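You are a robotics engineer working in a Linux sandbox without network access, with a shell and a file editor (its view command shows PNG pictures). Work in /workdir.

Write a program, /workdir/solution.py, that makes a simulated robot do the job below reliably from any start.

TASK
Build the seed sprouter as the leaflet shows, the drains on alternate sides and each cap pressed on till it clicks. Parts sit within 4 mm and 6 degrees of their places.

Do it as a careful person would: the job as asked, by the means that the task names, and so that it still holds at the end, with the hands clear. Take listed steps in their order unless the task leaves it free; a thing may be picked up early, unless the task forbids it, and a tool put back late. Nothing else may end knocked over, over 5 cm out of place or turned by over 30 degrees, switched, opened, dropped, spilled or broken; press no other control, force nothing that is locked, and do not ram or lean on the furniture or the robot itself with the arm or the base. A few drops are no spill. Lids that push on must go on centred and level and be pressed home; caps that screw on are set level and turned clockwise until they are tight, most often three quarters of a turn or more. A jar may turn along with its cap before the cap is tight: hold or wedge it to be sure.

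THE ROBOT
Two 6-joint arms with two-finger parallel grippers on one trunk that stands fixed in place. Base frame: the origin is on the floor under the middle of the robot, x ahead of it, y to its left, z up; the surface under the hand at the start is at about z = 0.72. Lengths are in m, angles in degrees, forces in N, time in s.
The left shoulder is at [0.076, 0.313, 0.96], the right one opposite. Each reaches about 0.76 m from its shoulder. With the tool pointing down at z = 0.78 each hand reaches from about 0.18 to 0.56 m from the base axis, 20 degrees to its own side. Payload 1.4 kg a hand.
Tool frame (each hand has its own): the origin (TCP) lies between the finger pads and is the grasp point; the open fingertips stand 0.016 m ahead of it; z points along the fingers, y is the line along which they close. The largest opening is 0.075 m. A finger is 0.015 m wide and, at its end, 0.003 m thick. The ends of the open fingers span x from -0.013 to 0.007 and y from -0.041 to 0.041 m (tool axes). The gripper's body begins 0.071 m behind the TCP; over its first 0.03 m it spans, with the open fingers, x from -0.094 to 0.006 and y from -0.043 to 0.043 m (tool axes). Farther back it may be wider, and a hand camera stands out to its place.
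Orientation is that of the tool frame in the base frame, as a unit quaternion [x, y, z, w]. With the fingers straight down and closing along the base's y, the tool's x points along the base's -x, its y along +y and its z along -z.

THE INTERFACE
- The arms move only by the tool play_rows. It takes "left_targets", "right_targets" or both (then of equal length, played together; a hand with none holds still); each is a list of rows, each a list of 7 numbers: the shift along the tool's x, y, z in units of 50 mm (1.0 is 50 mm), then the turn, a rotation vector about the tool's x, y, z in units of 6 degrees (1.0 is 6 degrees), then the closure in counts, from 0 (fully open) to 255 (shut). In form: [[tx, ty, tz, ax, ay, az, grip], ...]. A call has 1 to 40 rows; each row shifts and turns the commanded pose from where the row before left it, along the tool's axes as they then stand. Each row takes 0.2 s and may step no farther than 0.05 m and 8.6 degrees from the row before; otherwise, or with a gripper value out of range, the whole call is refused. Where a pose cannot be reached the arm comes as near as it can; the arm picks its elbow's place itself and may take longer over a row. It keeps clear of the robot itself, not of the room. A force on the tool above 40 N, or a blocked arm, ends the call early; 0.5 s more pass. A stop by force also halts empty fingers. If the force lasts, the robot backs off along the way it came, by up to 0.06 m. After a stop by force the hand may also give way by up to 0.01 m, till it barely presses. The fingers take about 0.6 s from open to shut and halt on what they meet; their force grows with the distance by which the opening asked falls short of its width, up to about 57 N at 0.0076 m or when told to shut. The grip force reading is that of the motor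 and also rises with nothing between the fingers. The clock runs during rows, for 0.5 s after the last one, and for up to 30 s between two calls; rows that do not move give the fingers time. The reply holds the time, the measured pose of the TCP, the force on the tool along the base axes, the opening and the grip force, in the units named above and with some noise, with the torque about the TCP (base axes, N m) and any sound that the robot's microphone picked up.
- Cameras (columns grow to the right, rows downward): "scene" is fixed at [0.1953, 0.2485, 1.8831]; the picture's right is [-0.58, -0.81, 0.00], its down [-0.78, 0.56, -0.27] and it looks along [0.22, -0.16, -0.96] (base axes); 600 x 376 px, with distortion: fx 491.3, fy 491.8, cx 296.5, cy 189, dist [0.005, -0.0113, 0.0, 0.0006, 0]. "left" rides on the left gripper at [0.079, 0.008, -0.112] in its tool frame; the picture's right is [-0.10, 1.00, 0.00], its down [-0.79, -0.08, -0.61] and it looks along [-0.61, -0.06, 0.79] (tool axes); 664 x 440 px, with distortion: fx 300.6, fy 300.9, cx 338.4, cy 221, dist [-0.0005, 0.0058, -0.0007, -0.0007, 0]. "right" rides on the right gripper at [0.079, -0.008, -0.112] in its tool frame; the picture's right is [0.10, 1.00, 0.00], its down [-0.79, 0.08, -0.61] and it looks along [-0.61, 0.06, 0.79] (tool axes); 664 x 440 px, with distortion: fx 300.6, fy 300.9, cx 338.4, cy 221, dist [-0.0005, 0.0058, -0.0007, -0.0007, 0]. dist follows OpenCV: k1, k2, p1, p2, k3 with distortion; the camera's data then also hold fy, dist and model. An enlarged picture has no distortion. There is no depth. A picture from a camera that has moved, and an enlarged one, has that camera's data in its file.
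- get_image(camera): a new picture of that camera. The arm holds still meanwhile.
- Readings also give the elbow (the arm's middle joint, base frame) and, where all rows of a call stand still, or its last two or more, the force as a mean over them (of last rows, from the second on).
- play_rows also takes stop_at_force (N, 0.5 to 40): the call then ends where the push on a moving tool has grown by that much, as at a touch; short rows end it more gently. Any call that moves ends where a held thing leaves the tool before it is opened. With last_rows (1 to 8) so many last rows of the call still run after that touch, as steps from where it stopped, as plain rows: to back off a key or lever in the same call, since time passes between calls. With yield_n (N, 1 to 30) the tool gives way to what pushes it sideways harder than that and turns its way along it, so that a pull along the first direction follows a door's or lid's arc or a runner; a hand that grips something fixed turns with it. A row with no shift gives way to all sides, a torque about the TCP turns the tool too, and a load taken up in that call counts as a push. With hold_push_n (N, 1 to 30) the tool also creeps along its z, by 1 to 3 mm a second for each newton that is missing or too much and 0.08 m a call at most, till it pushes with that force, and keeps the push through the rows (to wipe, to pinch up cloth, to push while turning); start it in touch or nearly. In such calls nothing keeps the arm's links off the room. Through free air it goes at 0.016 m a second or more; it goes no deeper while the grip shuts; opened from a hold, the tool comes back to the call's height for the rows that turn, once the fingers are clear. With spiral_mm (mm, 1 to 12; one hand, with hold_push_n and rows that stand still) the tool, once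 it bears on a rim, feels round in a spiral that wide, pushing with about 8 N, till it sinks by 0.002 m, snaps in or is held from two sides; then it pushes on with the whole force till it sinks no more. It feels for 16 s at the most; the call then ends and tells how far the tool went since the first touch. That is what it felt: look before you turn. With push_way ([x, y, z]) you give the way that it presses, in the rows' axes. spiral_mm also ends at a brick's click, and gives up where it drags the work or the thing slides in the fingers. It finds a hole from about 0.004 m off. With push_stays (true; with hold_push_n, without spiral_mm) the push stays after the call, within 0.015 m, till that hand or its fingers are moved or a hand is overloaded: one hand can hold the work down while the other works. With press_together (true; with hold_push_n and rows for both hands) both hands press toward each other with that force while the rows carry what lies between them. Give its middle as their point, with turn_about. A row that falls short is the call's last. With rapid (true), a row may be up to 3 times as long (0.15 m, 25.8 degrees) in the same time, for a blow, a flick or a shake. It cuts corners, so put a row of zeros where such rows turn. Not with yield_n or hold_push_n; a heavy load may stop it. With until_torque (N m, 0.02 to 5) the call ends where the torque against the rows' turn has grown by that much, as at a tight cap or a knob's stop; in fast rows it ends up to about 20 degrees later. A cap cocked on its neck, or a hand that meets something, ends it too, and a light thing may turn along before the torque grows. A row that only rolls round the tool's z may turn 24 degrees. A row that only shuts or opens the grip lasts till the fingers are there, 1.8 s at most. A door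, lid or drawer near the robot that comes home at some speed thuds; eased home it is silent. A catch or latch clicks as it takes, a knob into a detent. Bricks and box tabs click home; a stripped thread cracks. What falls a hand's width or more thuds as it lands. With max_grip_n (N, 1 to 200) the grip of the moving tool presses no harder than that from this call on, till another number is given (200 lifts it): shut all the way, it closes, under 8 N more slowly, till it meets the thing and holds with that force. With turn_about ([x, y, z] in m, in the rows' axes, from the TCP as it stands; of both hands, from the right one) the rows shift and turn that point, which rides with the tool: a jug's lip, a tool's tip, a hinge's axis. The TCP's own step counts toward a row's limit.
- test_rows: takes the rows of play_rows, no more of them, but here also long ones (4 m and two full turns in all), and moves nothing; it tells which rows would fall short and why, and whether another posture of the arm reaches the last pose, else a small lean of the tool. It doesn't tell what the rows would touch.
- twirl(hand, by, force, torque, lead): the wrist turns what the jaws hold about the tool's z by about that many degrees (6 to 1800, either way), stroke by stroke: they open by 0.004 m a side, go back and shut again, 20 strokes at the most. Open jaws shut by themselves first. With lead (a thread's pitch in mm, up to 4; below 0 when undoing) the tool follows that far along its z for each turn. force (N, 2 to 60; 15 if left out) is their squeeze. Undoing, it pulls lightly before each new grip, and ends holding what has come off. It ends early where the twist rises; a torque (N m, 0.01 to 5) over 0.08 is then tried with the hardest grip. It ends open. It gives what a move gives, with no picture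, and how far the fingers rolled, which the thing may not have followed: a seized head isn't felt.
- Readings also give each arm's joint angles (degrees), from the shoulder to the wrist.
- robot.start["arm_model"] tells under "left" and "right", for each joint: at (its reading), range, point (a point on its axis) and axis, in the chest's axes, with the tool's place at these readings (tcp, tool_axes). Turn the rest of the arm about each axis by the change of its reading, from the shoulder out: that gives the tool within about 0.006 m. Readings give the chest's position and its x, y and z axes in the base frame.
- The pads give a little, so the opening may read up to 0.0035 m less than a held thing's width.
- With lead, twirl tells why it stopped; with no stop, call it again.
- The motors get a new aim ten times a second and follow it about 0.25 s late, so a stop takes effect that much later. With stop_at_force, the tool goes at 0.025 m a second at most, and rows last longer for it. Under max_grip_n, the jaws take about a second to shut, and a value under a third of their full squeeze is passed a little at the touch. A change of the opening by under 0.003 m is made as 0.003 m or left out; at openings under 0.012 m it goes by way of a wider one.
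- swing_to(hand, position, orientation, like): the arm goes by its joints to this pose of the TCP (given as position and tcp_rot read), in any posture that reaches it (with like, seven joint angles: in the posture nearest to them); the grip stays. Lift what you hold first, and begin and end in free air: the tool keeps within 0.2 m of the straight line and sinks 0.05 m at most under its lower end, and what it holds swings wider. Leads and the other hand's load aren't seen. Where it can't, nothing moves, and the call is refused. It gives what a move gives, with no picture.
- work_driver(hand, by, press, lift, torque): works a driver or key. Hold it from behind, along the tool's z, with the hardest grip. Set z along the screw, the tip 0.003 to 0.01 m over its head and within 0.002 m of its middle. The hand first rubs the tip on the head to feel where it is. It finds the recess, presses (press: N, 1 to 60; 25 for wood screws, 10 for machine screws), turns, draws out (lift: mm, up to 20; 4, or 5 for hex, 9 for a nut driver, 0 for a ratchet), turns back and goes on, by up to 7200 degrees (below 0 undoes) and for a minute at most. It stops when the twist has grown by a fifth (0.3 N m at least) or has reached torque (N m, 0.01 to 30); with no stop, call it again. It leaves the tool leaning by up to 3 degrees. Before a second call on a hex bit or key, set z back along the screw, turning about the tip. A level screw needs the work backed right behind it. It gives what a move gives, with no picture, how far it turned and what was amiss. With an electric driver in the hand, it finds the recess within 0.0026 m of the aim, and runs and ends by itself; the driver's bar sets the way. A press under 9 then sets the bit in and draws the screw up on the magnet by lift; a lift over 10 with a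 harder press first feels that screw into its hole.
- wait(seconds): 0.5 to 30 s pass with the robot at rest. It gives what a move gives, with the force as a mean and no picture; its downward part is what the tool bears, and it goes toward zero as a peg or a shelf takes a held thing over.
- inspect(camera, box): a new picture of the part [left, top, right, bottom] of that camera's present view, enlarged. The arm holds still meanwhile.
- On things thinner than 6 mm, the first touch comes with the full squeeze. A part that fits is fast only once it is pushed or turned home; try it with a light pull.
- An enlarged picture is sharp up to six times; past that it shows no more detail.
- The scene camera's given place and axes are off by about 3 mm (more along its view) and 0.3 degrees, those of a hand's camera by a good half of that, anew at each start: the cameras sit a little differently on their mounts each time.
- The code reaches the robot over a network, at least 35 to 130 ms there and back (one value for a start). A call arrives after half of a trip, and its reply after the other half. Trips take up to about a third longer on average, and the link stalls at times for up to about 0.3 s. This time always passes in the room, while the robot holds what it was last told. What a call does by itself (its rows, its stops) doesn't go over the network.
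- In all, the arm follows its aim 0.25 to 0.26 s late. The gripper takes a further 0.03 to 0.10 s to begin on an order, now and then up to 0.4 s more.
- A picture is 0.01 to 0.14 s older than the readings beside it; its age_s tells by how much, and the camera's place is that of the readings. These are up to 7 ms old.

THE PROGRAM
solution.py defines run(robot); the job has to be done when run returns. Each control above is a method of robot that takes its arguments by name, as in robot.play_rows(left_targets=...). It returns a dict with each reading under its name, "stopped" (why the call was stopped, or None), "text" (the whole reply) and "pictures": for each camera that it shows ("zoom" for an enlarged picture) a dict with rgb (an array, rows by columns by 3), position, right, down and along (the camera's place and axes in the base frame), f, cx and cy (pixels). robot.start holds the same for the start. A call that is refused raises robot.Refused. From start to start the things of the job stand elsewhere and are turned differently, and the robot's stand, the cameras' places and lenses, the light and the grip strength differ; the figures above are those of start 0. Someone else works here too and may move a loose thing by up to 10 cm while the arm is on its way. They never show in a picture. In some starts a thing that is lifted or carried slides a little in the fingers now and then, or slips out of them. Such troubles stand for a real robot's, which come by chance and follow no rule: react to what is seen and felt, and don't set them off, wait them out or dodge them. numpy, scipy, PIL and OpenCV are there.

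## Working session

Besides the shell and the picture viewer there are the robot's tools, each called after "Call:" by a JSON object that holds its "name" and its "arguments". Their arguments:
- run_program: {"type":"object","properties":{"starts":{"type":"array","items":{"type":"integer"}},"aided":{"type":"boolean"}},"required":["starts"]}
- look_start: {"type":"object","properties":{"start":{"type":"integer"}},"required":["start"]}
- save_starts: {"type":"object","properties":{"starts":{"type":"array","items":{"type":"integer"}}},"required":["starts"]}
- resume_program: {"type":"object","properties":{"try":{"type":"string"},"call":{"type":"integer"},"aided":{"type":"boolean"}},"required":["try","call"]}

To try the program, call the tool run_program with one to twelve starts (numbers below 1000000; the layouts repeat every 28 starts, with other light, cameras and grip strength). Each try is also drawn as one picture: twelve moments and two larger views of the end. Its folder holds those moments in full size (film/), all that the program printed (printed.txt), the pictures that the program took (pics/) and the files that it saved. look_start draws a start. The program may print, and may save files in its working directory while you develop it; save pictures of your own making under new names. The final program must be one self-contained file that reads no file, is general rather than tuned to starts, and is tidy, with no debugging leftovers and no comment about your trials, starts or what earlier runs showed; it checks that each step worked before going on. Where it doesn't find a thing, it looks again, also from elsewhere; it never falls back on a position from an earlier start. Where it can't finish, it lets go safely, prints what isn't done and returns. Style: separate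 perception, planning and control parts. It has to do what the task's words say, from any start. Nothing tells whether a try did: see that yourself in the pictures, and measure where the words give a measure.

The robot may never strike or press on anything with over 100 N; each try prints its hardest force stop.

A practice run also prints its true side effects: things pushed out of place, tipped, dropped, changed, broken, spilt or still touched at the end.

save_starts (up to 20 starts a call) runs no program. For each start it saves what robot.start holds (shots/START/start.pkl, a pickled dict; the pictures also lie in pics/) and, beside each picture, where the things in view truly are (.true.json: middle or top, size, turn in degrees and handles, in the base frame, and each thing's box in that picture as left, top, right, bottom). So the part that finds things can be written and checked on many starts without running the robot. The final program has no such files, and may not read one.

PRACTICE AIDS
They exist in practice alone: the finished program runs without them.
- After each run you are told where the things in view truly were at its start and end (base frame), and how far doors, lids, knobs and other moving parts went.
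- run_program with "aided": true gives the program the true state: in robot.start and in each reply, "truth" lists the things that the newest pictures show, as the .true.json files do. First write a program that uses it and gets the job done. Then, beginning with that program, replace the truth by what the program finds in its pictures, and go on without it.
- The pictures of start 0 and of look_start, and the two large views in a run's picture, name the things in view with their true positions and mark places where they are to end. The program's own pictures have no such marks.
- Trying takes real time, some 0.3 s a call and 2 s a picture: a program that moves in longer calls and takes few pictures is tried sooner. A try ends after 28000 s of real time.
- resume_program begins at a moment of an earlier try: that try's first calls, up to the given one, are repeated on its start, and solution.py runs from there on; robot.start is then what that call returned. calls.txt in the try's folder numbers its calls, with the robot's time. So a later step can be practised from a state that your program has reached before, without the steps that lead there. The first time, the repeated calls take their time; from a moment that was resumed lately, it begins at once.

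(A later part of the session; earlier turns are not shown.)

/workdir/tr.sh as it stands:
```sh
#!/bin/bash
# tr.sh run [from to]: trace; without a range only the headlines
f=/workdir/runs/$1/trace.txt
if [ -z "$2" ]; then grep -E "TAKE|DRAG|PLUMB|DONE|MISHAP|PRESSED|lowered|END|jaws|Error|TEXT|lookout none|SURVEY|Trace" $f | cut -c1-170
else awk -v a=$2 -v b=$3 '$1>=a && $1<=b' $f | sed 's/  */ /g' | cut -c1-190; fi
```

```bash
cd /workdir && ./tr.sh 034_start155 205 375 | grep -v "loosen\| fit " | grep -v "   play\|inch" | cut -c1-170 | head -150
```

```text
 205 196.0 play r 2 d=0.0 g207 (469.5 49.9 72.1) F [-0.5, 0.1, 2.4] o=14.0 
 206 198.1 play r 7 d=59.5 g207 (469.8 49.6 127.5) F [0.6, -0.9, -3.4] o=14.0 
 208 198.1 DONE divider rel [-0.3 -0.7 -0.2|-3.5 0.2 -0.2] at (472,48,49.8 y89.9 t3.5)
 208 198.1 tick divider
 208 198.1 TAKE siphon cap (663,258,-0.0 y0.0 t0.0) left lean 38 cost 3.6 
 209 205.1 play r 18 d=451.4 g207 (287.3 -335.8 272.1) F [-0.5, 0.6, -0.4] o=14.0 
 210 206.4 play l 2 d=0.0 g139 (468.2 268.4 221.0) F [1.2, 0.2, 0.3] o=33.8 
 211 209.2 play l 11 d=227.9 g139 (660.3 255.0 83.5) F [-5.1, 1.3, 0.0] o=33.8 
 217 212.5 play l 8 d=40.7 g139 (662.9 257.2 44.0) F [-4.2, 0.6, 1.8] o=33.8 
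 218 212.5 vague siphon cap 0.8
 219 214.7 play l 7 d=31.1 g139 (660.9 257.4 12.1) F [-6.7, 1.2, 1.5] o=33.8 
 221 216.2 play l 2 d=0.0 g255 (661.9 257.1 12.8) F [-5.4, 1.0, 0.6] o=17.6 
 222 218.4 play l 8 d=70.0 g255 (662.3 257.3 77.8) F [0.3, 0.8, -1.0] o=17.6 
 223 218.4 held off plan [-0.0 -0.1 -0.7|0.1 0.0 -0.1]
 223 218.4 INSTALL siphon cap on (473,48,39.0 y-89.9 t0.1)
 224 222.1 play l 13 d=300.0 g255 (473.3 24.2 121.2) F [2.5, -2.1, 0.4] o=17.6 
 225 222.1 lookout [-171. -222. 196.]
 226 225.6 play r 2 d=0.0 g255 (287.0 -335.5 272.3) F [2.2, 0.2, 1.8] o=0.0 
 227 229.8 play r 18 d=280.2 g255 (318.4 -75.4 214.6) F [-1.0, -1.1, -0.1] o=0.0 
 228 229.8 bring to 55.0 from [-2.1 0.8 56.1|-0.2 0.1 0.0]
 230 229.8 bring to 26.0 from [-2.3 1.4 56.3|-0.1 0.2 -0.0]
 231 232.6 play l 7 d=30.4 g255 (476.2 21.6 94.6) F [-0.2, -0.4, 0.8] o=17.6 
 232 234.5 play l 6 d=3.7 g255 (474.2 22.5 90.4) F [0.0, -0.4, 0.6] o=17.6 
 234 234.5 bring to 16.0 from [0.3 0.2 26.5|-0.1 -0.2 -0.0]
 235 236.6 play l 5 d=10.4 g255 (473.9 22.4 80.0) F [-0.2, 1.3, 1.2] o=17.6 
 236 238.4 play l 6 d=0.8 g255 (474.4 21.7 79.9) F [-0.2, 0.9, 0.8] o=17.6 
 238 238.4 LOWER from [0.6 -0.2 16.1|-0.0 -0.1 -0.0] in hand (9,-0,-700.9 y-0.3 t142.1)
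 239 239.9 play l 2 d=2.5 g255 (474.3 22.0 78.1) F [0.2, -0.4, 1.5] o=17.6 
 240 240.9 play l 2 d=2.5 g255 (474.2 21.7 75.2) F [-1.3, 0.0, 1.1] o=17.6 
 241 242.0 play l 2 d=2.5 g255 (475.2 21.7 74.0) F [-3.2, 1.7, 4.5] o=17.6 
 242 243.0 play l 2 d=2.5 g255 (475.1 21.8 73.6) F [-3.3, 2.1, 7.9] o=17.6 
 242 243.0 lowered [1.1 0.3 9.3|0.0 -0.3 -0.0] lag 3.2
 243 244.3 play l 3 d=19.2 g255 (475.0 22.1 85.8) F [-0.2, 0.3, -1.2] o=17.6 
 244 244.3 bring to 16.0 from [0.6 0.2 21.4|0.0 -0.2 -0.0]
 245 246.4 play l 6 d=5.4 g255 (474.3 22.5 84.5) F [0.3, -0.1, 1.6] o=17.6 
 246 248.2 play l 6 d=4.1 g255 (474.3 21.3 79.2) F [-4.0, 2.1, 1.3] o=17.6 
 248 248.2 LOWER from [0.4 0.0 15.4|0.1 0.2 0.0] in hand (9,-0,-700.8 y-0.2 t142.1)
 249 249.7 play l 2 d=2.5 g255 (474.5 21.4 78.0) F [0.0, -0.9, 1.1] o=17.6 
 250 250.8 play l 2 d=2.5 g255 (474.0 21.7 74.8) F [-1.4, 1.8, 0.8] o=17.6 
 251 251.9 play l 2 d=2.5 g255 (474.8 21.7 73.7) F [-2.6, 1.7, 6.9] o=17.6 
 252 252.9 play l 2 d=2.5 g255 (474.8 21.8 73.3) F [-2.2, 1.6, 7.6] o=17.6 
 252 252.9 lowered [0.4 0.7 8.9|0.1 0.1 0.0] lag 3.5
 253 254.1 play l 3 d=19.5 g255 (474.8 22.6 87.1) F [0.1, 0.0, -1.7] o=17.6 
 254 254.1 bring to 16.0 from [0.4 2.0 22.7|0.2 0.1 0.0]
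 255 256.3 play l 6 d=7.0 g255 (474.2 21.1 83.9) F [-0.2, 0.8, 0.7] o=17.6 
 256 258.1 play l 6 d=3.5 g255 (473.9 20.5 79.1) F [-4.1, 1.7, 0.7] o=17.6 
 258 258.1 LOWER from [-0.2 -1.1 14.9|-0.2 -0.2 0.0] in hand (9,-0,-700.6 y-0.2 t142.5)
 259 259.6 play l 2 d=2.5 g255 (474.1 20.5 77.0) F [0.0, 0.7, 1.0] o=17.6 
 260 260.6 play l 2 d=2.5 g255 (474.6 20.3 75.2) F [0.2, -0.5, 1.5] o=17.6 
 261 261.7 play l 2 d=2.5 g255 (474.6 20.6 74.4) F [-3.4, 2.9, 5.0] o=17.6 
 262 262.7 play l 2 d=2.5 g255 (474.6 20.9 73.7) F [-3.9, 3.3, 11.1] o=17.6 
 262 262.7 lowered [-0.1 -0.4 9.0|-0.1 -0.2 0.0] lag 4.1
 263 264.0 play l 3 d=20.1 g255 (474.9 21.1 86.2) F [0.8, 0.5, -1.8] o=17.6 
 264 264.0 bring to 16.0 from [-0.8 -0.5 21.5|-0.1 -0.4 0.0]
 265 266.2 play l 6 d=5.6 g255 (475.1 21.7 85.0) F [0.4, -1.2, 1.3] o=17.6 
 266 268.0 play l 6 d=4.3 g255 (475.7 21.2 81.5) F [-1.5, -0.8, 0.8] o=17.6 
 268 268.0 bring to 16.0 from [0.0 -1.8 17.0|0.2 0.2 -0.0]
 269 270.3 play l 6 d=2.1 g255 (474.9 23.1 79.5) F [-0.6, -0.5, 1.0] o=17.6 
 270 272.1 play l 6 d=1.8 g255 (476.9 22.8 81.1) F [0.6, -0.7, 1.4] o=17.6 
 272 272.1 bring to 16.0 from [1.3 -0.0 16.9|-0.1 0.1 0.0]
 273 274.5 play l 6 d=1.6 g255 (475.6 22.4 80.7) F [0.6, 0.6, 0.9] o=17.6 
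 275 274.5 LOWER from [0.7 0.5 16.1|0.0 0.2 0.0] in hand (9,-0,-700.5 y-0.2 t142.1)
 276 276.0 play l 2 d=2.5 g255 (475.1 22.6 77.4) F [0.1, 0.3, 0.1] o=17.6 
 277 277.0 play l 2 d=2.5 g255 (475.4 22.6 75.1) F [-0.2, 0.0, 1.1] o=17.6 
 278 278.1 play l 2 d=2.5 g255 (475.6 22.4 74.2) F [-3.2, 2.4, 5.2] o=17.6 
 279 279.1 play l 2 d=2.5 g255 (475.6 22.5 73.8) F [-2.9, 0.9, 9.3] o=17.6 
 279 279.1 lowered [0.6 1.0 9.3|0.1 0.2 0.0] lag 3.2
 281 280.6 play l 3 d=19.2 g255 (475.7 23.5 87.2) F [0.6, 0.3, -2.5] o=17.6 
 282 280.6 MISHAP the siphon cap does not go in
 283 282.9 play l 7 d=55.0 g255 (475.9 22.6 141.6) F [0.9, 0.2, -2.0] o=17.6 
 283 282.9 INSTALL siphon cap on (473,48,38.9 y-89.9 t0.0)
 284 287.2 play r 18 d=279.8 g255 (289.2 -335.9 268.7) F [-0.5, 0.9, -1.5] o=0.0 
 285 288.7 play l 4 d=21.9 g255 (472.4 22.9 121.7) F [-1.8, 1.7, 0.7] o=17.6 
 286 288.7 lookout [-202. -262. 228.]
 287 293.9 play r 14 d=217.5 g255 (345.4 -136.8 243.7) F [2.2, 0.2, 2.1] o=0.0 
 288 293.9 bring to 55.0 from [-1.7 0.9 56.5|0.2 0.5 -0.0]
 290 293.9 bring to 26.0 from [-1.9 1.4 57.0|0.2 0.7 -0.0]
 291 296.7 play l 7 d=31.2 g255 (475.0 20.9 91.9) F [-0.6, 0.0, 1.0] o=17.6 
 293 296.7 bring to 16.0 from [0.8 -0.3 26.5|-0.0 -0.1 -0.0]
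 294 298.9 play l 5 d=10.5 g255 (474.0 20.9 81.3) F [0.5, -1.0, 0.7] o=17.6 
 295 300.8 play l 6 d=0.3 g255 (474.3 21.4 81.7) F [-0.4, -0.7, 2.3] o=17.6 
 297 300.8 LOWER from [0.3 -0.2 17.0|-0.2 -0.3 0.0] in hand (9,-0,-701.0 y-0.1 t141.7)
 298 302.3 play l 2 d=2.5 g255 (474.6 21.5 78.6) F [0.7, -0.5, 1.4] o=17.6 
 299 303.3 play l 2 d=2.5 g255 (475.0 21.3 76.6) F [0.1, 0.2, 0.9] o=17.6 
 300 304.4 play l 2 d=2.5 g255 (474.7 20.6 74.9) F [-3.3, 2.1, 5.1] o=17.6 
 301 305.4 play l 2 d=2.5 g255 (474.8 21.2 74.5) F [-3.2, 2.3, 10.2] o=17.6 
 302 306.4 play l 2 d=2.5 g255 (475.0 21.5 74.1) F [-5.1, 2.3, 11.5] o=17.6 
 302 306.4 lowered [0.6 0.2 8.8|0.3 -0.4 0.0] lag 4.4
 303 307.7 play l 3 d=20.4 g255 (474.8 20.4 85.8) F [0.2, -0.7, -2.5] o=17.6 
 304 307.7 bring to 16.0 from [-0.4 -0.2 20.4|0.7 -0.3 0.0]
 305 309.9 play l 6 d=4.5 g255 (475.7 20.7 85.0) F [-1.0, -0.8, 1.1] o=17.6 
 306 311.7 play l 6 d=3.7 g255 (475.0 22.0 80.8) F [1.5, -1.1, 0.5] o=17.6 
 308 311.7 LOWER from [0.3 -0.2 15.7|-0.1 -0.1 -0.0] in hand (9,-0,-700.9 y-0.1 t141.6)
 309 313.2 play l 2 d=2.5 g255 (475.1 21.8 78.4) F [-1.4, 0.2, 1.1] o=17.6 
 310 314.2 play l 2 d=2.5 g255 (475.0 21.2 76.7) F [0.8, -1.5, 0.7] o=17.6 
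 311 315.3 play l 2 d=2.5 g255 (475.5 21.6 74.8) F [-3.0, 1.8, 6.4] o=17.6 
 312 316.3 play l 2 d=2.5 g255 (475.3 21.4 74.4) F [-3.1, 0.9, 7.9] o=17.6 
 312 316.3 lowered [0.1 -0.7 8.9|0.0 0.0 -0.0] lag 3.3
 313 317.6 play l 3 d=19.3 g255 (475.7 20.3 87.4) F [-0.3, 0.9, -1.6] o=17.6 
 314 317.6 bring to 16.0 from [0.4 -2.6 21.9|0.2 -0.0 -0.0]
 315 319.7 play l 6 d=6.5 g255 (474.8 23.4 85.4) F [-0.9, 0.0, 1.2] o=17.6 
 316 321.5 play l 6 d=4.0 g255 (474.9 22.7 81.4) F [-0.3, 0.6, 1.7] o=17.6 
 318 321.5 bring to 16.0 from [0.4 -0.7 15.5|0.1 0.4 0.0]
 319 324.0 play l 6 d=1.0 g255 (475.0 23.1 81.4) F [-0.4, -1.0, 2.0] o=17.6 
 320 325.8 play l 6 d=0.7 g255 (474.8 22.5 80.7) F [0.0, 0.2, 1.7] o=17.6 
 322 325.8 bring to 16.0 from [0.7 -0.1 16.0|-0.1 -0.2 -0.0]
 323 328.1 play l 6 d=0.6 g255 (473.5 22.5 81.7) F [-0.1, -1.0, 1.2] o=17.6 
 324 330.0 play l 6 d=1.1 g255 (474.6 22.5 81.0) F [-0.6, 0.5, 1.0] o=17.6 
 326 330.0 LOWER from [0.7 1.0 16.3|-0.1 -0.2 -0.0] in hand (9,-0,-700.6 y0.0 t141.6)
 327 331.5 play l 2 d=2.5 g255 (473.9 22.5 77.3) F [-3.0, 1.2, -0.3] o=17.6 
 328 332.5 play l 2 d=2.5 g255 (474.3 23.1 76.0) F [-0.4, 0.4, 1.6] o=17.6 
 329 333.5 play l 2 d=2.5 g255 (474.8 22.4 75.1) F [0.3, -0.6, 3.6] o=17.6 
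 330 334.6 play l 2 d=2.5 g255 (474.9 21.8 74.3) F [-3.0, 1.3, 6.9] o=17.6 
 331 335.6 play l 2 d=2.5 g255 (474.8 21.9 73.5) F [-3.5, 2.9, 11.4] o=17.6 
 331 335.6 lowered [0.4 0.5 7.9|0.2 -0.1 0.0] lag 4.3
 332 336.9 play l 3 d=20.3 g255 (474.4 20.9 86.4) F [2.1, -2.2, -1.4] o=17.6 
 333 336.9 bring to 16.0 from [0.3 0.8 20.7|0.5 0.2 0.0]
 334 339.0 play l 6 d=4.9 g255 (473.3 21.4 84.5) F [0.1, -0.1, 2.0] o=17.6 
 335 340.8 play l 6 d=3.2 g255 (475.0 19.7 81.6) F [0.0, 0.3, 0.8] o=17.6 
 337 340.8 bring to 16.0 from [1.7 -0.7 16.8|-0.4 -0.2 0.0]
 338 343.2 play l 6 d=1.8 g255 (472.8 20.4 79.7) F [-2.5, 1.9, 1.1] o=17.6 
 339 345.0 play l 6 d=1.9 g255 (473.9 20.2 83.3) F [0.3, 0.3, 2.0] o=17.6 
 341 345.0 bring to 16.0 from [0.6 -0.3 18.3|-0.2 -0.1 0.0]
 342 347.3 play l 6 d=2.3 g255 (473.9 21.1 80.2) F [-0.9, -0.5, 1.3] o=17.6 
 343 349.2 play l 6 d=1.5 g255 (473.2 20.3 81.4) F [0.4, 0.3, 1.7] o=17.6 
 345 349.2 LOWER from [-0.8 -0.9 16.6|-0.1 -0.1 -0.0] in hand (9,-0,-700.8 y0.1 t142.0)
 346 350.7 play l 2 d=2.5 g255 (473.3 19.5 78.5) F [-3.7, 2.2, 0.0] o=17.6 
 347 351.8 play l 2 d=2.5 g255 (473.1 20.2 76.2) F [-0.9, 1.7, 1.1] o=17.6 
 348 352.8 play l 2 d=2.5 g255 (474.0 20.1 74.9) F [-2.5, 1.5, 3.1] o=17.6 
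 349 353.9 play l 2 d=2.5 g255 (473.8 19.6 74.7) F [-4.1, 2.3, 6.2] o=17.6 
 349 353.9 lowered [-0.5 -1.1 9.5|0.2 -0.1 -0.0] lag 2.9
 350 355.1 play l 3 d=18.9 g255 (474.0 19.6 86.8) F [-0.2, -0.1, -2.1] o=17.6 
 351 355.1 MISHAP the siphon cap does not go in
 352 357.5 play l 7 d=55.0 g255 (474.6 18.4 142.3) F [-0.7, 0.8, -1.4] o=17.6 
 352 357.5 INSTALL siphon cap on (474,47,38.8 y-89.8 t0.0)
 353 361.0 play r 14 d=217.3 g255 (289.2 -336.0 269.2) F [0.5, -0.1, -0.4] o=0.0 
 354 364.2 play l 13 d=24.4 g255 (477.6 22.9 122.6) F [-0.1, -0.3, 1.1] o=17.6 
 355 364.2 lookout [-259. -106. 196.]
 356 370.1 play r 10 d=258.0 g255 (355.3 -93.9 212.8) F [-1.3, -1.5, -0.3] o=0.0 
 357 370.1 bring to 55.0 from [-1.0 1.1 57.6|-0.3 -0.4 0.0]
 359 370.1 bring to 26.0 from [-0.5 0.3 57.6|-0.0 -0.4 0.0]
 360 372.9 play l 7 d=31.5 g255 (476.9 22.6 91.0) F [-0.2, -0.3, 0.9] o=17.6 
 361 374.8 play l 6 d=1.5 g255 (478.7 21.5 91.7) F [0.0, 0.7, 0.9] o=17.6 
 363 374.8 bring to 16.0 from [1.1 -0.3 27.0|0.1 -0.0 -0.0]
 364 376.9 play l 5 d=11.0 g255 (477.4 22.0 80.2) F [-1.2, -0.6, 1.8] o=17.6 
 365 378.7 play l 6 d=0.9 g255 (477.8 21.4 81.0) F [0.0, -0.1, 1.4] o=17.6 
 367 378.7 LOWER from [0.4 0.4 17.0|3.1 0.8 -0.0] in hand (10,-0,-701.5 y-0.0 t139.1)
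 368 380.2 play l 2 d=2.5 g255 (478.1 21.6 79.1) F [-0.4, -0.1, 1.5] o=17.6 
 369 381.2 play l 2 d=2.5 g255 (477.7 21.6 75.8) F [-2.4, 1.4, 1.2] o=17.6 
 370 382.2 play l 2 d=2.5 g255 (477.9 21.6 74.3) F [-1.6, 2.7, 1.8] o=17.6 
```

View /workdir/runs/034_start155/film.png

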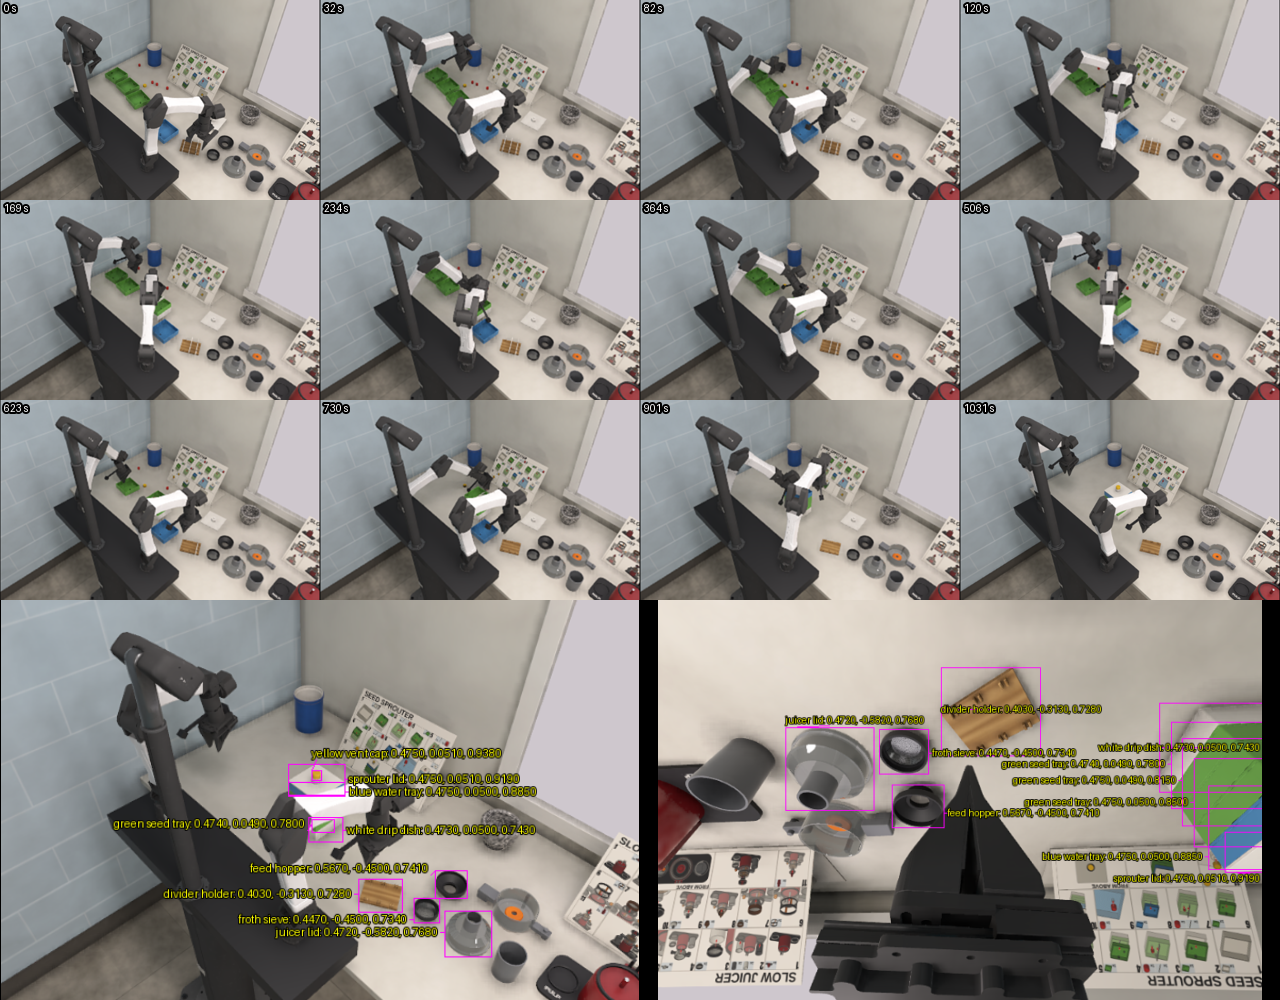

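```bash
cd /workdir && ./tr.sh 034_start155 364 400 | grep -v "loosen" | cut -c1-170 | head -80; echo; ./tr.sh 034_start155 221 262 | grep " fit " | cut -c1-170; ls runs/034_start155/pics | sed -n 1,400p | grep -E "^(23[0-9]|24[0-9]|36[0-9])_" | head -40
```

```text
 364 376.9 play l 5 d=11.0 g255 (477.4 22.0 80.2) F [-1.2, -0.6, 1.8] o=17.6 
 365 378.7 play l 6 d=0.9 g255 (477.8 21.4 81.0) F [0.0, -0.1, 1.4] o=17.6 
 366 378.7 fit l x1.0 seed tray n142 m0.81 0.50 r0.43 s0.64 [-0.7 -0.5 -0.1|-0.0 -0.0 -0.1] sd [0.9 0.9 0.8|0.4 0.4 0.4]
 366 378.7 fit l x1.0 seed tray n142 m0.81 0.51 r0.43 s0.64 [-0.7 -0.5 -0.1|-0.0 -0.0 -0.1] sd [4.3 4.3 0.9|0.4 0.4 2.9]
 367 378.7 fit r x6.0 siphon cap n34 m0.82 0.00 r0.00 s0.82 [0.0 0.4 0.0|0.8 0.2 0.0] sd [0.9 0.7 0.8|1.4 0.9 1.1]
 367 378.7 fit r x6.0 siphon cap n33 m0.90 0.00 r0.00 s0.90 [-0.2 0.7 0.2|3.7 0.9 -0.0] sd [1.6 4.5 4.3|7.0 2.1 1.2]
 367 378.7 LOWER from [0.4 0.4 17.0|3.1 0.8 -0.0] in hand (10,-0,-701.5 y-0.0 t139.1)
 367 378.7 inch [-0. -0. -2.5] lag 0.0
 368 380.2 play l 2 d=2.5 g255 (478.1 21.6 79.1) F [-0.4, -0.1, 1.5] o=17.6 
 368 380.2 inch [-0. -0. -2.5] lag -0.1
 369 381.2 play l 2 d=2.5 g255 (477.7 21.6 75.8) F [-2.4, 1.4, 1.2] o=17.6 
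 369 381.2 inch [-0. -0. -2.5] lag -0.9
 370 382.2 play l 2 d=2.5 g255 (477.9 21.6 74.3) F [-1.6, 2.7, 1.8] o=17.6 
 370 382.2 inch [-0. -0. -2.5] lag 0.1
 371 383.3 play l 2 d=2.5 g255 (477.6 21.4 73.2) F [-0.8, 0.6, 2.2] o=17.6 
 371 383.3 inch [-0. -0. -2.5] lag 1.5
 372 384.3 play l 2 d=2.5 g255 (477.6 21.3 68.8) F [0.5, 0.6, 0.3] o=17.6 
 372 384.3 inch [-0. -0. -2.5] lag -0.4
 373 385.3 play l 2 d=2.5 g255 (477.3 20.7 66.8) F [0.1, 0.0, 1.2] o=17.6 
 373 385.3 inch [-0. -0. -2.5] lag 0.1
 374 386.4 play l 2 d=2.5 g255 (477.7 21.3 65.4) F [-3.2, 2.7, 4.0] o=17.6 
 374 386.4 inch [-0. -0. -2.] lag 1.2
 375 387.4 play l 2 d=2.0 g255 (477.4 21.1 65.0) F [-2.3, 2.2, 6.5] o=17.6 
 375 387.4 lowered [-0.2 0.7 0.4|2.7 1.0 -0.0] lag 2.8
 376 387.4 fit r x6.0 siphon cap n32 m0.53 0.00 r0.00 s0.53 [0.2 -0.4 0.2|-2.1 -0.6 0.0] sd [1.2 1.0 1.2|3.0 1.3 1.2]
 376 387.4 fit r x6.0 siphon cap n31 m0.60 0.00 r0.00 s0.60 [0.5 -0.6 1.0|0.3 0.0 0.0] sd [1.8 4.6 4.4|7.5 2.3 1.3]
 377 388.8 play l 3 d=13.3 g255 (477.2 22.0 64.3) F [1.4, 0.5, 7.6] o=17.6 
 377 388.8 pushed 6.0 F [1.4 0.5 7.6] drift [-0.2 0.9 -0.7|-0.4 0.0 0.2]
 378 390.1 play l 3 d=8.6 g255 (476.5 21.5 63.3) F [-2.7, 1.7, 11.3] o=17.6 
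 378 390.1 pushed 9.5 F [-2.7 1.7 11.3] drift [-0.9 0.4 -1.0|-0.1 0.2 0.0]
 379 391.3 play l 3 d=8.7 g255 (475.9 22.6 61.5) F [-0.9, 1.1, 13.6] o=17.6 
 379 391.3 TEXT heard: snap
 379 391.3 pushed 13.0 F [-0.9 1.1 13.6] drift [-1.5 1.5 -1.8|0.1 0.5 0.0]
 380 393.1 play l 6 d=29.6 g255 (476.8 20.7 63.9) F [-0.6, 0.5, 7.1] o=17.6 
 380 393.1 pushed 0.0 F [-0.6 0.5 7.1] drift [-0.6 -0.4 2.4|-0.8 0.3 -0.2]
 380 393.1 PRESSED clicked True
 380 393.1 plumb from [ 1.7 -1.5]
 381 393.1 fit r x2.7 seed tray n128 m0.86 0.90 r0.53 s0.79 [0.3 -0.2 0.1|-0.0 -0.1 -0.0] sd [2.3 2.2 0.7|0.3 0.3 0.8]
 381 393.1 fit r x2.7 seed tray n128 m0.86 0.90 r0.53 s0.79 [0.3 -0.2 0.1|-0.0 -0.1 -0.0] sd [4.8 4.8 0.7|0.4 0.4 2.9]
 382 393.1 fit r x2.9 drip dish n22 m0.99 0.95 r0.00 s0.98 [1.3 -0.4 -0.0|-0.1 -0.0 0.1] sd [2.5 2.5 0.9|0.4 0.4 0.8]
 382 393.1 inch [-0.9 1.3 -0. ] lag 2.4
 383 394.6 play l 2 d=1.6 g255 (477.1 21.2 63.7) F [1.5, -0.2, 6.7] o=17.6 
 384 394.6 fit r x2.7 seed tray n128 m0.86 0.85 r0.51 s0.77 [-0.1 -0.1 0.1|0.0 -0.0 0.0] sd [2.2 2.2 0.6|0.3 0.3 0.8]
 384 394.6 fit r x2.7 seed tray n128 m0.86 0.85 r0.51 s0.77 [-0.1 -0.0 0.1|0.0 -0.0 0.0] sd [4.8 4.8 0.6|0.4 0.4 2.9]
 385 394.6 fit r x2.9 drip dish n22 m0.99 0.97 r0.00 s0.98 [0.2 -0.0 -0.1|-0.1 -0.0 0.1] sd [2.4 2.3 0.9|0.4 0.4 0.9]
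 385 394.6 inch [-0.8 1.2 -0. ] lag 2.2
 386 396.1 play l 2 d=1.5 g255 (477.0 21.2 63.8) F [1.4, -0.6, 6.5] o=17.6 
 387 396.1 fit r x2.7 seed tray n127 m0.86 0.87 r0.51 s0.78 [-0.0 -0.0 0.1|-0.0 -0.0 -0.0] sd [2.2 2.2 0.6|0.3 0.3 0.8]
 387 396.1 fit r x2.7 seed tray n127 m0.86 0.87 r0.50 s0.77 [-0.0 -0.0 0.1|-0.0 -0.0 -0.0] sd [4.8 4.8 0.6|0.3 0.3 2.9]
 388 396.1 fit r x2.9 drip dish n22 m0.99 0.97 r0.00 s0.98 [0.1 0.0 -0.0|-0.0 -0.0 -0.0] sd [2.4 2.3 0.9|0.4 0.4 0.9]
 388 396.1 inch [-0.8 1.2 -0. ] lag 2.3
 389 397.6 play l 2 d=1.5 g255 (477.1 21.5 63.7) F [1.7, -0.5, 6.0] o=17.6 
 390 397.6 fit r x2.7 seed tray n127 m0.86 0.86 r0.49 s0.77 [-0.0 0.0 0.1|-0.0 -0.0 -0.0] sd [2.2 2.2 0.5|0.3 0.3 0.8]
 390 397.6 fit r x2.7 seed tray n127 m0.86 0.86 r0.49 s0.77 [-0.0 0.0 0.1|-0.0 -0.0 -0.0] sd [4.8 4.8 0.6|0.3 0.3 2.9]
 391 397.6 fit r x2.9 drip dish n22 m0.99 0.97 r0.00 s0.98 [0.0 0.0 -0.0|-0.0 -0.0 0.0] sd [2.4 2.3 0.9|0.4 0.4 0.9]
 391 397.6 inch [-0.8 1.2 -0. ] lag 2.2
 392 399.0 play l 2 d=1.5 g255 (477.4 22.0 63.8) F [2.3, -1.3, 4.6] o=17.6 
 393 399.0 fit r x2.7 seed tray n126 m0.86 0.88 r0.50 s0.77 [-0.1 -0.0 0.1|-0.0 -0.0 0.0] sd [2.2 2.2 0.5|0.3 0.3 0.8]
 393 399.0 fit r x2.7 seed tray n126 m0.86 0.88 r0.50 s0.77 [-0.1 -0.0 0.1|-0.0 -0.0 0.0] sd [4.8 4.8 0.6|0.3 0.3 2.9]
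 394 399.0 fit r x2.9 drip dish n22 m0.99 0.97 r0.00 s0.98 [0.0 -0.0 -0.0|-0.0 0.0 -0.0] sd [2.4 2.3 0.9|0.4 0.4 0.9]
 394 399.0 inch [-0.7 1.2 -0. ] lag 2.3
 395 400.5 play l 2 d=1.4 g255 (478.0 22.8 63.6) F [2.9, -1.4, 4.1] o=17.6 
 396 400.5 fit r x2.7 seed tray n127 m0.85 0.86 r0.53 s0.77 [-0.0 -0.0 0.1|-0.0 -0.0 0.0] sd [2.2 2.2 0.5|0.3 0.3 0.8]
 396 400.5 fit r x2.7 seed tray n127 m0.85 0.85 r0.53 s0.77 [-0.0 -0.0 0.1|-0.0 -0.0 0.0] sd [4.8 4.8 0.6|0.3 0.3 2.9]
 397 400.5 fit r x2.9 drip dish n22 m0.99 0.96 r0.00 s0.98 [-0.0 -0.0 0.0|0.1 0.0 0.1] sd [2.4 2.3 0.9|0.4 0.5 0.9]
 397 400.5 inch [-0.7 1.2 -0. ] lag 2.1
 398 402.0 play l 2 d=1.4 g255 (477.5 23.5 63.7) F [3.2, -1.8, 2.9] o=17.6 
 398 402.0 PLUMB [ 0.7 -1.2] base dish 
 398 402.0 let go at [-0.2 2.8 -0.5|1.0 -0.0 -0.0]
 399 403.2 play l 2 d=0.0 g163 (473.1 27.7 60.5) F [-3.0, 0.6, 0.8] o=27.4 
 400 405.4 play l 7 d=54.0 g163 (474.2 28.4 111.2) F [0.6, -0.6, -2.0] o=27.4 

 223 218.4 fit l x4.1 siphon cap n53 m0.96 0.00 r0.00 s0.96 [0.3 -0.4 0.4|-0.2 -0.4 -0.0] sd [1.8 0.8 1.5|0.8 1.5 0.8]
 225 222.1 fit l x4.3 siphon cap n53 m0.96 0.00 r0.00 s0.96 [-0.1 0.1 0.1|-0.1 -0.0 0.0] sd [1.2 0.9 0.7|0.9 1.1 0.8]
 228 229.8 fit r x3.1 seed tray n155 m0.93 0.82 r0.77 s0.86 [-1.2 3.3 -0.7|0.2 0.2 0.3] sd [3.2 3.3 3.1|0.6 0.7 0.6]
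 228 229.8 fit r x3.1 seed tray n155 m0.93 0.82 r0.77 s0.86 [-1.2 3.3 -0.7|0.2 0.2 0.3] sd [5.3 5.3 3.1|0.6 0.7 2.9]
 229 229.8 fit l x1.6 seed tray n123 m0.93 0.81 r0.70 s0.84 [0.8 -1.2 0.4|-0.2 -0.2 0.1] sd [2.4 2.4 2.2|0.6 0.6 0.6]
 229 229.8 fit l x1.6 seed tray n123 m0.93 0.81 r0.70 s0.84 [0.8 -1.2 0.4|-0.2 -0.2 0.1] sd [4.9 4.9 2.2|0.6 0.6 2.9]
 230 229.8 fit r x6.0 siphon cap n33 m0.90 0.00 r0.00 s0.90 [0.2 -0.1 -0.1|-0.2 -0.3 0.0] sd [1.2 1.1 1.0|0.9 1.0 0.9]
 233 234.5 fit l x1.4 seed tray n135 m0.80 0.83 r0.65 s0.77 [-0.3 -0.6 -0.9|-0.1 -0.0 -0.1] sd [1.2 1.2 1.1|0.4 0.4 0.4]
 233 234.5 fit l x1.4 seed tray n135 m0.81 0.83 r0.65 s0.77 [-0.3 -0.6 -0.9|-0.1 -0.0 -0.1] sd [4.4 4.4 1.2|0.5 0.4 2.9]
 234 234.5 fit r x6.0 siphon cap n29 m0.93 0.00 r0.00 s0.93 [0.3 0.1 0.1|-0.1 -0.2 0.0] sd [0.9 1.0 0.8|0.8 1.0 0.9]
 237 238.4 fit l x1.3 seed tray n145 m0.79 0.68 r0.65 s0.73 [-0.2 -0.4 -0.0|-0.1 -0.0 -0.0] sd [0.8 0.8 0.8|0.4 0.3 0.4]
 237 238.4 fit l x1.3 seed tray n145 m0.78 0.67 r0.65 s0.72 [-0.2 -0.4 -0.0|-0.1 -0.0 -0.0] sd [4.3 4.3 0.8|0.4 0.4 2.9]
 238 238.4 fit r x6.0 siphon cap n29 m0.93 0.00 r0.00 s0.93 [0.1 0.0 0.0|0.1 -0.1 -0.0] sd [0.9 1.0 0.8|0.8 1.0 0.8]
 244 244.3 fit r x3.1 seed tray n136 m0.90 0.81 r0.72 s0.83 [0.4 -0.2 0.1|0.0 0.0 0.0] sd [2.3 2.3 0.8|0.4 0.4 1.5]
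 244 244.3 fit r x3.1 seed tray n136 m0.90 0.81 r0.72 s0.83 [0.4 -0.2 0.1|0.0 0.0 0.0] sd [4.8 4.8 0.8|0.4 0.4 3.2]
 247 248.2 fit l x1.3 seed tray n144 m0.80 0.97 r0.66 s0.81 [-0.0 -0.5 -0.1|-0.1 -0.0 -0.1] sd [1.3 1.4 1.1|0.4 0.4 0.5]
 247 248.2 fit l x1.3 seed tray n144 m0.80 0.97 r0.66 s0.81 [0.0 -0.5 -0.1|-0.1 -0.0 -0.1] sd [4.4 4.5 1.1|0.4 0.4 2.9]
 248 248.2 fit r x6.0 siphon cap n29 m0.94 0.00 r0.00 s0.94 [0.2 -0.1 0.0|0.2 0.2 -0.0] sd [1.8 1.3 1.9|1.6 2.6 0.9]
 254 254.1 fit r x3.1 seed tray n140 m0.89 0.73 r0.69 s0.80 [0.2 -0.2 0.0|0.0 0.0 -0.0] sd [2.3 2.3 0.8|0.3 0.3 1.5]
 254 254.1 fit r x3.1 seed tray n140 m0.89 0.72 r0.71 s0.80 [0.2 -0.2 0.0|0.0 0.0 -0.0] sd [4.8 4.8 0.8|0.4 0.4 3.2]
 257 258.1 fit l x1.3 seed tray n144 m0.79 0.98 r0.63 s0.80 [0.3 0.0 -0.0|-0.1 -0.0 -0.0] sd [1.4 1.4 1.1|0.4 0.4 0.5]
 257 258.1 fit l x1.3 seed tray n144 m0.79 0.98 r0.64 s0.80 [0.3 0.0 -0.0|-0.1 -0.0 -0.0] sd [4.5 4.5 1.1|0.4 0.4 2.9]
 258 258.1 fit r x6.0 siphon cap n29 m0.86 0.00 r0.00 s0.86 [0.2 0.0 -0.3|-0.4 -0.8 -0.0] sd [1.9 1.3 2.0|2.0 3.3 0.9]
 258 258.1 fit r x6.0 siphon cap n29 m0.87 0.00 r0.00 s0.87 [0.2 0.1 -0.4|-0.4 -0.9 -0.0] sd [4.4 2.6 4.7|4.1 7.0 1.1]
230_zoom.json
230_zoom.png
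231_zoom.json
231_zoom.png
235_zoom.json
235_zoom.png
236_zoom.json
236_zoom.png
241_zoom.json
241_zoom.png
242_zoom.json
242_zoom.png
243_zoom.json
243_zoom.png
244_zoom.json
244_zoom.png
245_zoom.json
245_zoom.png
247_zoom.json
247_zoom.png
249_zoom.json
249_zoom.png
362_zoom.json
362_zoom.png
363_zoom.json
363_zoom.png
```

```bash
cd /workdir && cat dev/show.py; sed -n 330,420p dev/p1_geometry.py
```

```text
from lib import *
# show.py run scale cols n n n..
R=records(sys.argv[1]); ims=[]
for n in sys.argv[4:]:
    k=int(n.split(':')[1]) if ':' in n else 0
    r=[r for r in R if r.n==int(n.split(':')[0])][k]; p=picture_of(r)
    ims.append(label(overlay(p,[(r.shape,r.frame)],float(sys.argv[2]),r.others),'%s %s'%(n,r.cam)))
montage(ims,'/workdir/tmp/a.png',int(sys.argv[3]))


def flat_divider_shape():
    """A divider that lies on its face."""
    shape = Shape("fallen divider", "white", (22, 122, 3), [Box((-11, -61, 0), (11, 61, 3))], 180)
    for sign, (z, kind) in itertools.product((-1, 1), ((3, MAIN), (0, MINOR))):
        shape.line((sign * 11, -60, z), (sign * 11, 60, z), 30, kind)
        shape.line((-10, sign * 61, z), (10, sign * 61, z), 12, kind)
    return shape


@functools.lru_cache(maxsize=None)
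def holder_shape(slots):
    """The wooden holder with dividers standing in these slots."""
    solids = [Box((-58, -45, 0), (58, 45, 8))]
    solids += [Box((x - 6, y - 6, 8), (x + 6, y + 6, 17)) for x in HOLDER_SLOTS for y in (-36, 36)]
    solids += [Box((x - 1.5, -61, 8.3), (x + 1.5, 61, 29.8)) for x in slots]
    shape = Shape("divider holder", "wood", (116, 122, 30), solids, period=180)
    shape.slots = slots
    shape.rectangle(58, 45, 8, 24)
    shape.rectangle(58, 45, 0, 16, MINOR)
    for x in slots:
        shape.add(DIVIDER.points / MM + (x, 0, 8), DIVIDER.tangents, DIVIDER.kinds)
    return shape


def leaflet_shape():
    """The leaflet's sheet, which faces toward -x, with room for the prop behind it."""
    shape = Shape("leaflet", "white", (200, 422, 304), [Box((-100, -211, 0), (100, 211, 304))], berth=8)
    for z, y in ((1, -211), (304, 211)):
        shape.line((-100, -211, z), (-100, 211, z), 30)
        shape.line((-100, y, 0), (-100, y, 304), 24)
    return shape


def crock_shape():
    side = Cylinder(57.5, 0, 135)
    shape = Shape("crock", "blue", (120, 120, 160), [Cylinder(57, 0, 160), Cylinder(59.5, 150, 160)], 0, berth=8)
    shape.circle(57, 0, 48)
    shape.circle(59.5, 160, 48, MINOR)
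    shape.outlines = [(side, 20, MAIN)]
    return shape


def wall_shape():
    """The wall on the left, known by the table's edge before it."""
    shape = Shape("wall", "white", (1200, 200, 900), [Box((-600, -92, 0), (600, 100, 900))], 0)
    shape.line((-300, -100, 0), (300, -100, 0), 80)
    return shape


SEED_TRAY = tray_shape("seed tray", "green", ribs=True)
WATER_TRAY = tray_shape("water tray", "blue", ribs=False)
DISH, LID, DIVIDER, FLAT_DIVIDER = dish_shape(), lid_shape(), divider_shape(), flat_divider_shape()
# A divider's frame in that of the flat one, for either long edge as its top.
ON_EDGE = [pose(rot_y(sign * 90 * DEG), (-sign * 11 * MM, 0, 1.5 * MM)) for sign in (-1, 1)]
SIPHON_CAP, VENT_CAP = cap_shape("siphon cap", "red", 9.5, 20, 5.7), cap_shape("vent cap", "yellow", 14, 16, 7.6)
HOLDERS = [holder_shape(slots) for count in range(4) for slots in itertools.combinations(HOLDER_SLOTS, count)]
TRAYS, CAPS, DIVIDERS = (SEED_TRAY, WATER_TRAY), (SIPHON_CAP, VENT_CAP), (DIVIDER, FLAT_DIVIDER)
TOWER = Shape("finished sprouter", None, (130, 130, 206),
              [Box((-OUTER, -OUTER, 0), (OUTER, OUTER, 190)), Cylinder(16, 0, 206)])
# The robot's own stand: its beam, its mast and the head on that.
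STAND = Shape("stand", None, (360, 900, 1610), [Box((-100, -440, 785), (168, 440, 862)), Cylinder(45, 0, 1550, -30),
                                                Box((-70, -115, 1530), (0, 115, 1610))])


def kind_of(shape):
    """The shape by which the kit lists a part."""
    return DIVIDER if shape in DIVIDERS else shape


def gaps(points, bodies, table=True):
    """Each point's distance from the nearest body or the table, up to FAR."""
    flat = points.reshape(-1, 3)
    result, low, high = np.minimum(flat[:, 2] - TABLE + FAR * (not table), FAR), flat.min(0), flat.max(0)
    for shape, frame in bodies:
        corners = apply(frame, shape.corners)
        if np.all(corners.max(0) > low - FAR) and np.all(corners.min(0) < high + FAR):
            local = apply(inverse(frame), flat)
            near = (np.abs(local - shape.middle) < shape.size / 2 + FAR).all(1)
            if near.any():
                result[near] = np.minimum(result[near], shape.distance(local[near]))
    return result.reshape(points.shape[:-1])


# A finger's sections in the tool frame: z, the least and the greatest x, and its thickness (mm).
FINGER = ((16, -4, 6, 3), (0, -13, 6.5, 6), (-30, -33, 7, 17), (-48, -58, 7, 24), (-60, -92, 7, 29), (-71, -94, 7, 29))
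# The gripper's body as boxes (mm) with their frames in the tool frame: slide, motor, stalk and camera.
BODY = (((-94, -48, -101), (8, 48, -66), pose()), ((-76, -32, -200), (-12, 32, -101), pose()),
        ((-12, -20, -136), (80, 20, -107), pose()),
        ((-13, -21, -26), (13, 21, 0), pose(rot_y(-37.6 * DEG), (0.079, 0, -0.112))))
```

```bash
cd /workdir/dev && python3 show.py 034_start155 1.0 2 244 247 248 366 367 376
```

```text
(no output)
```

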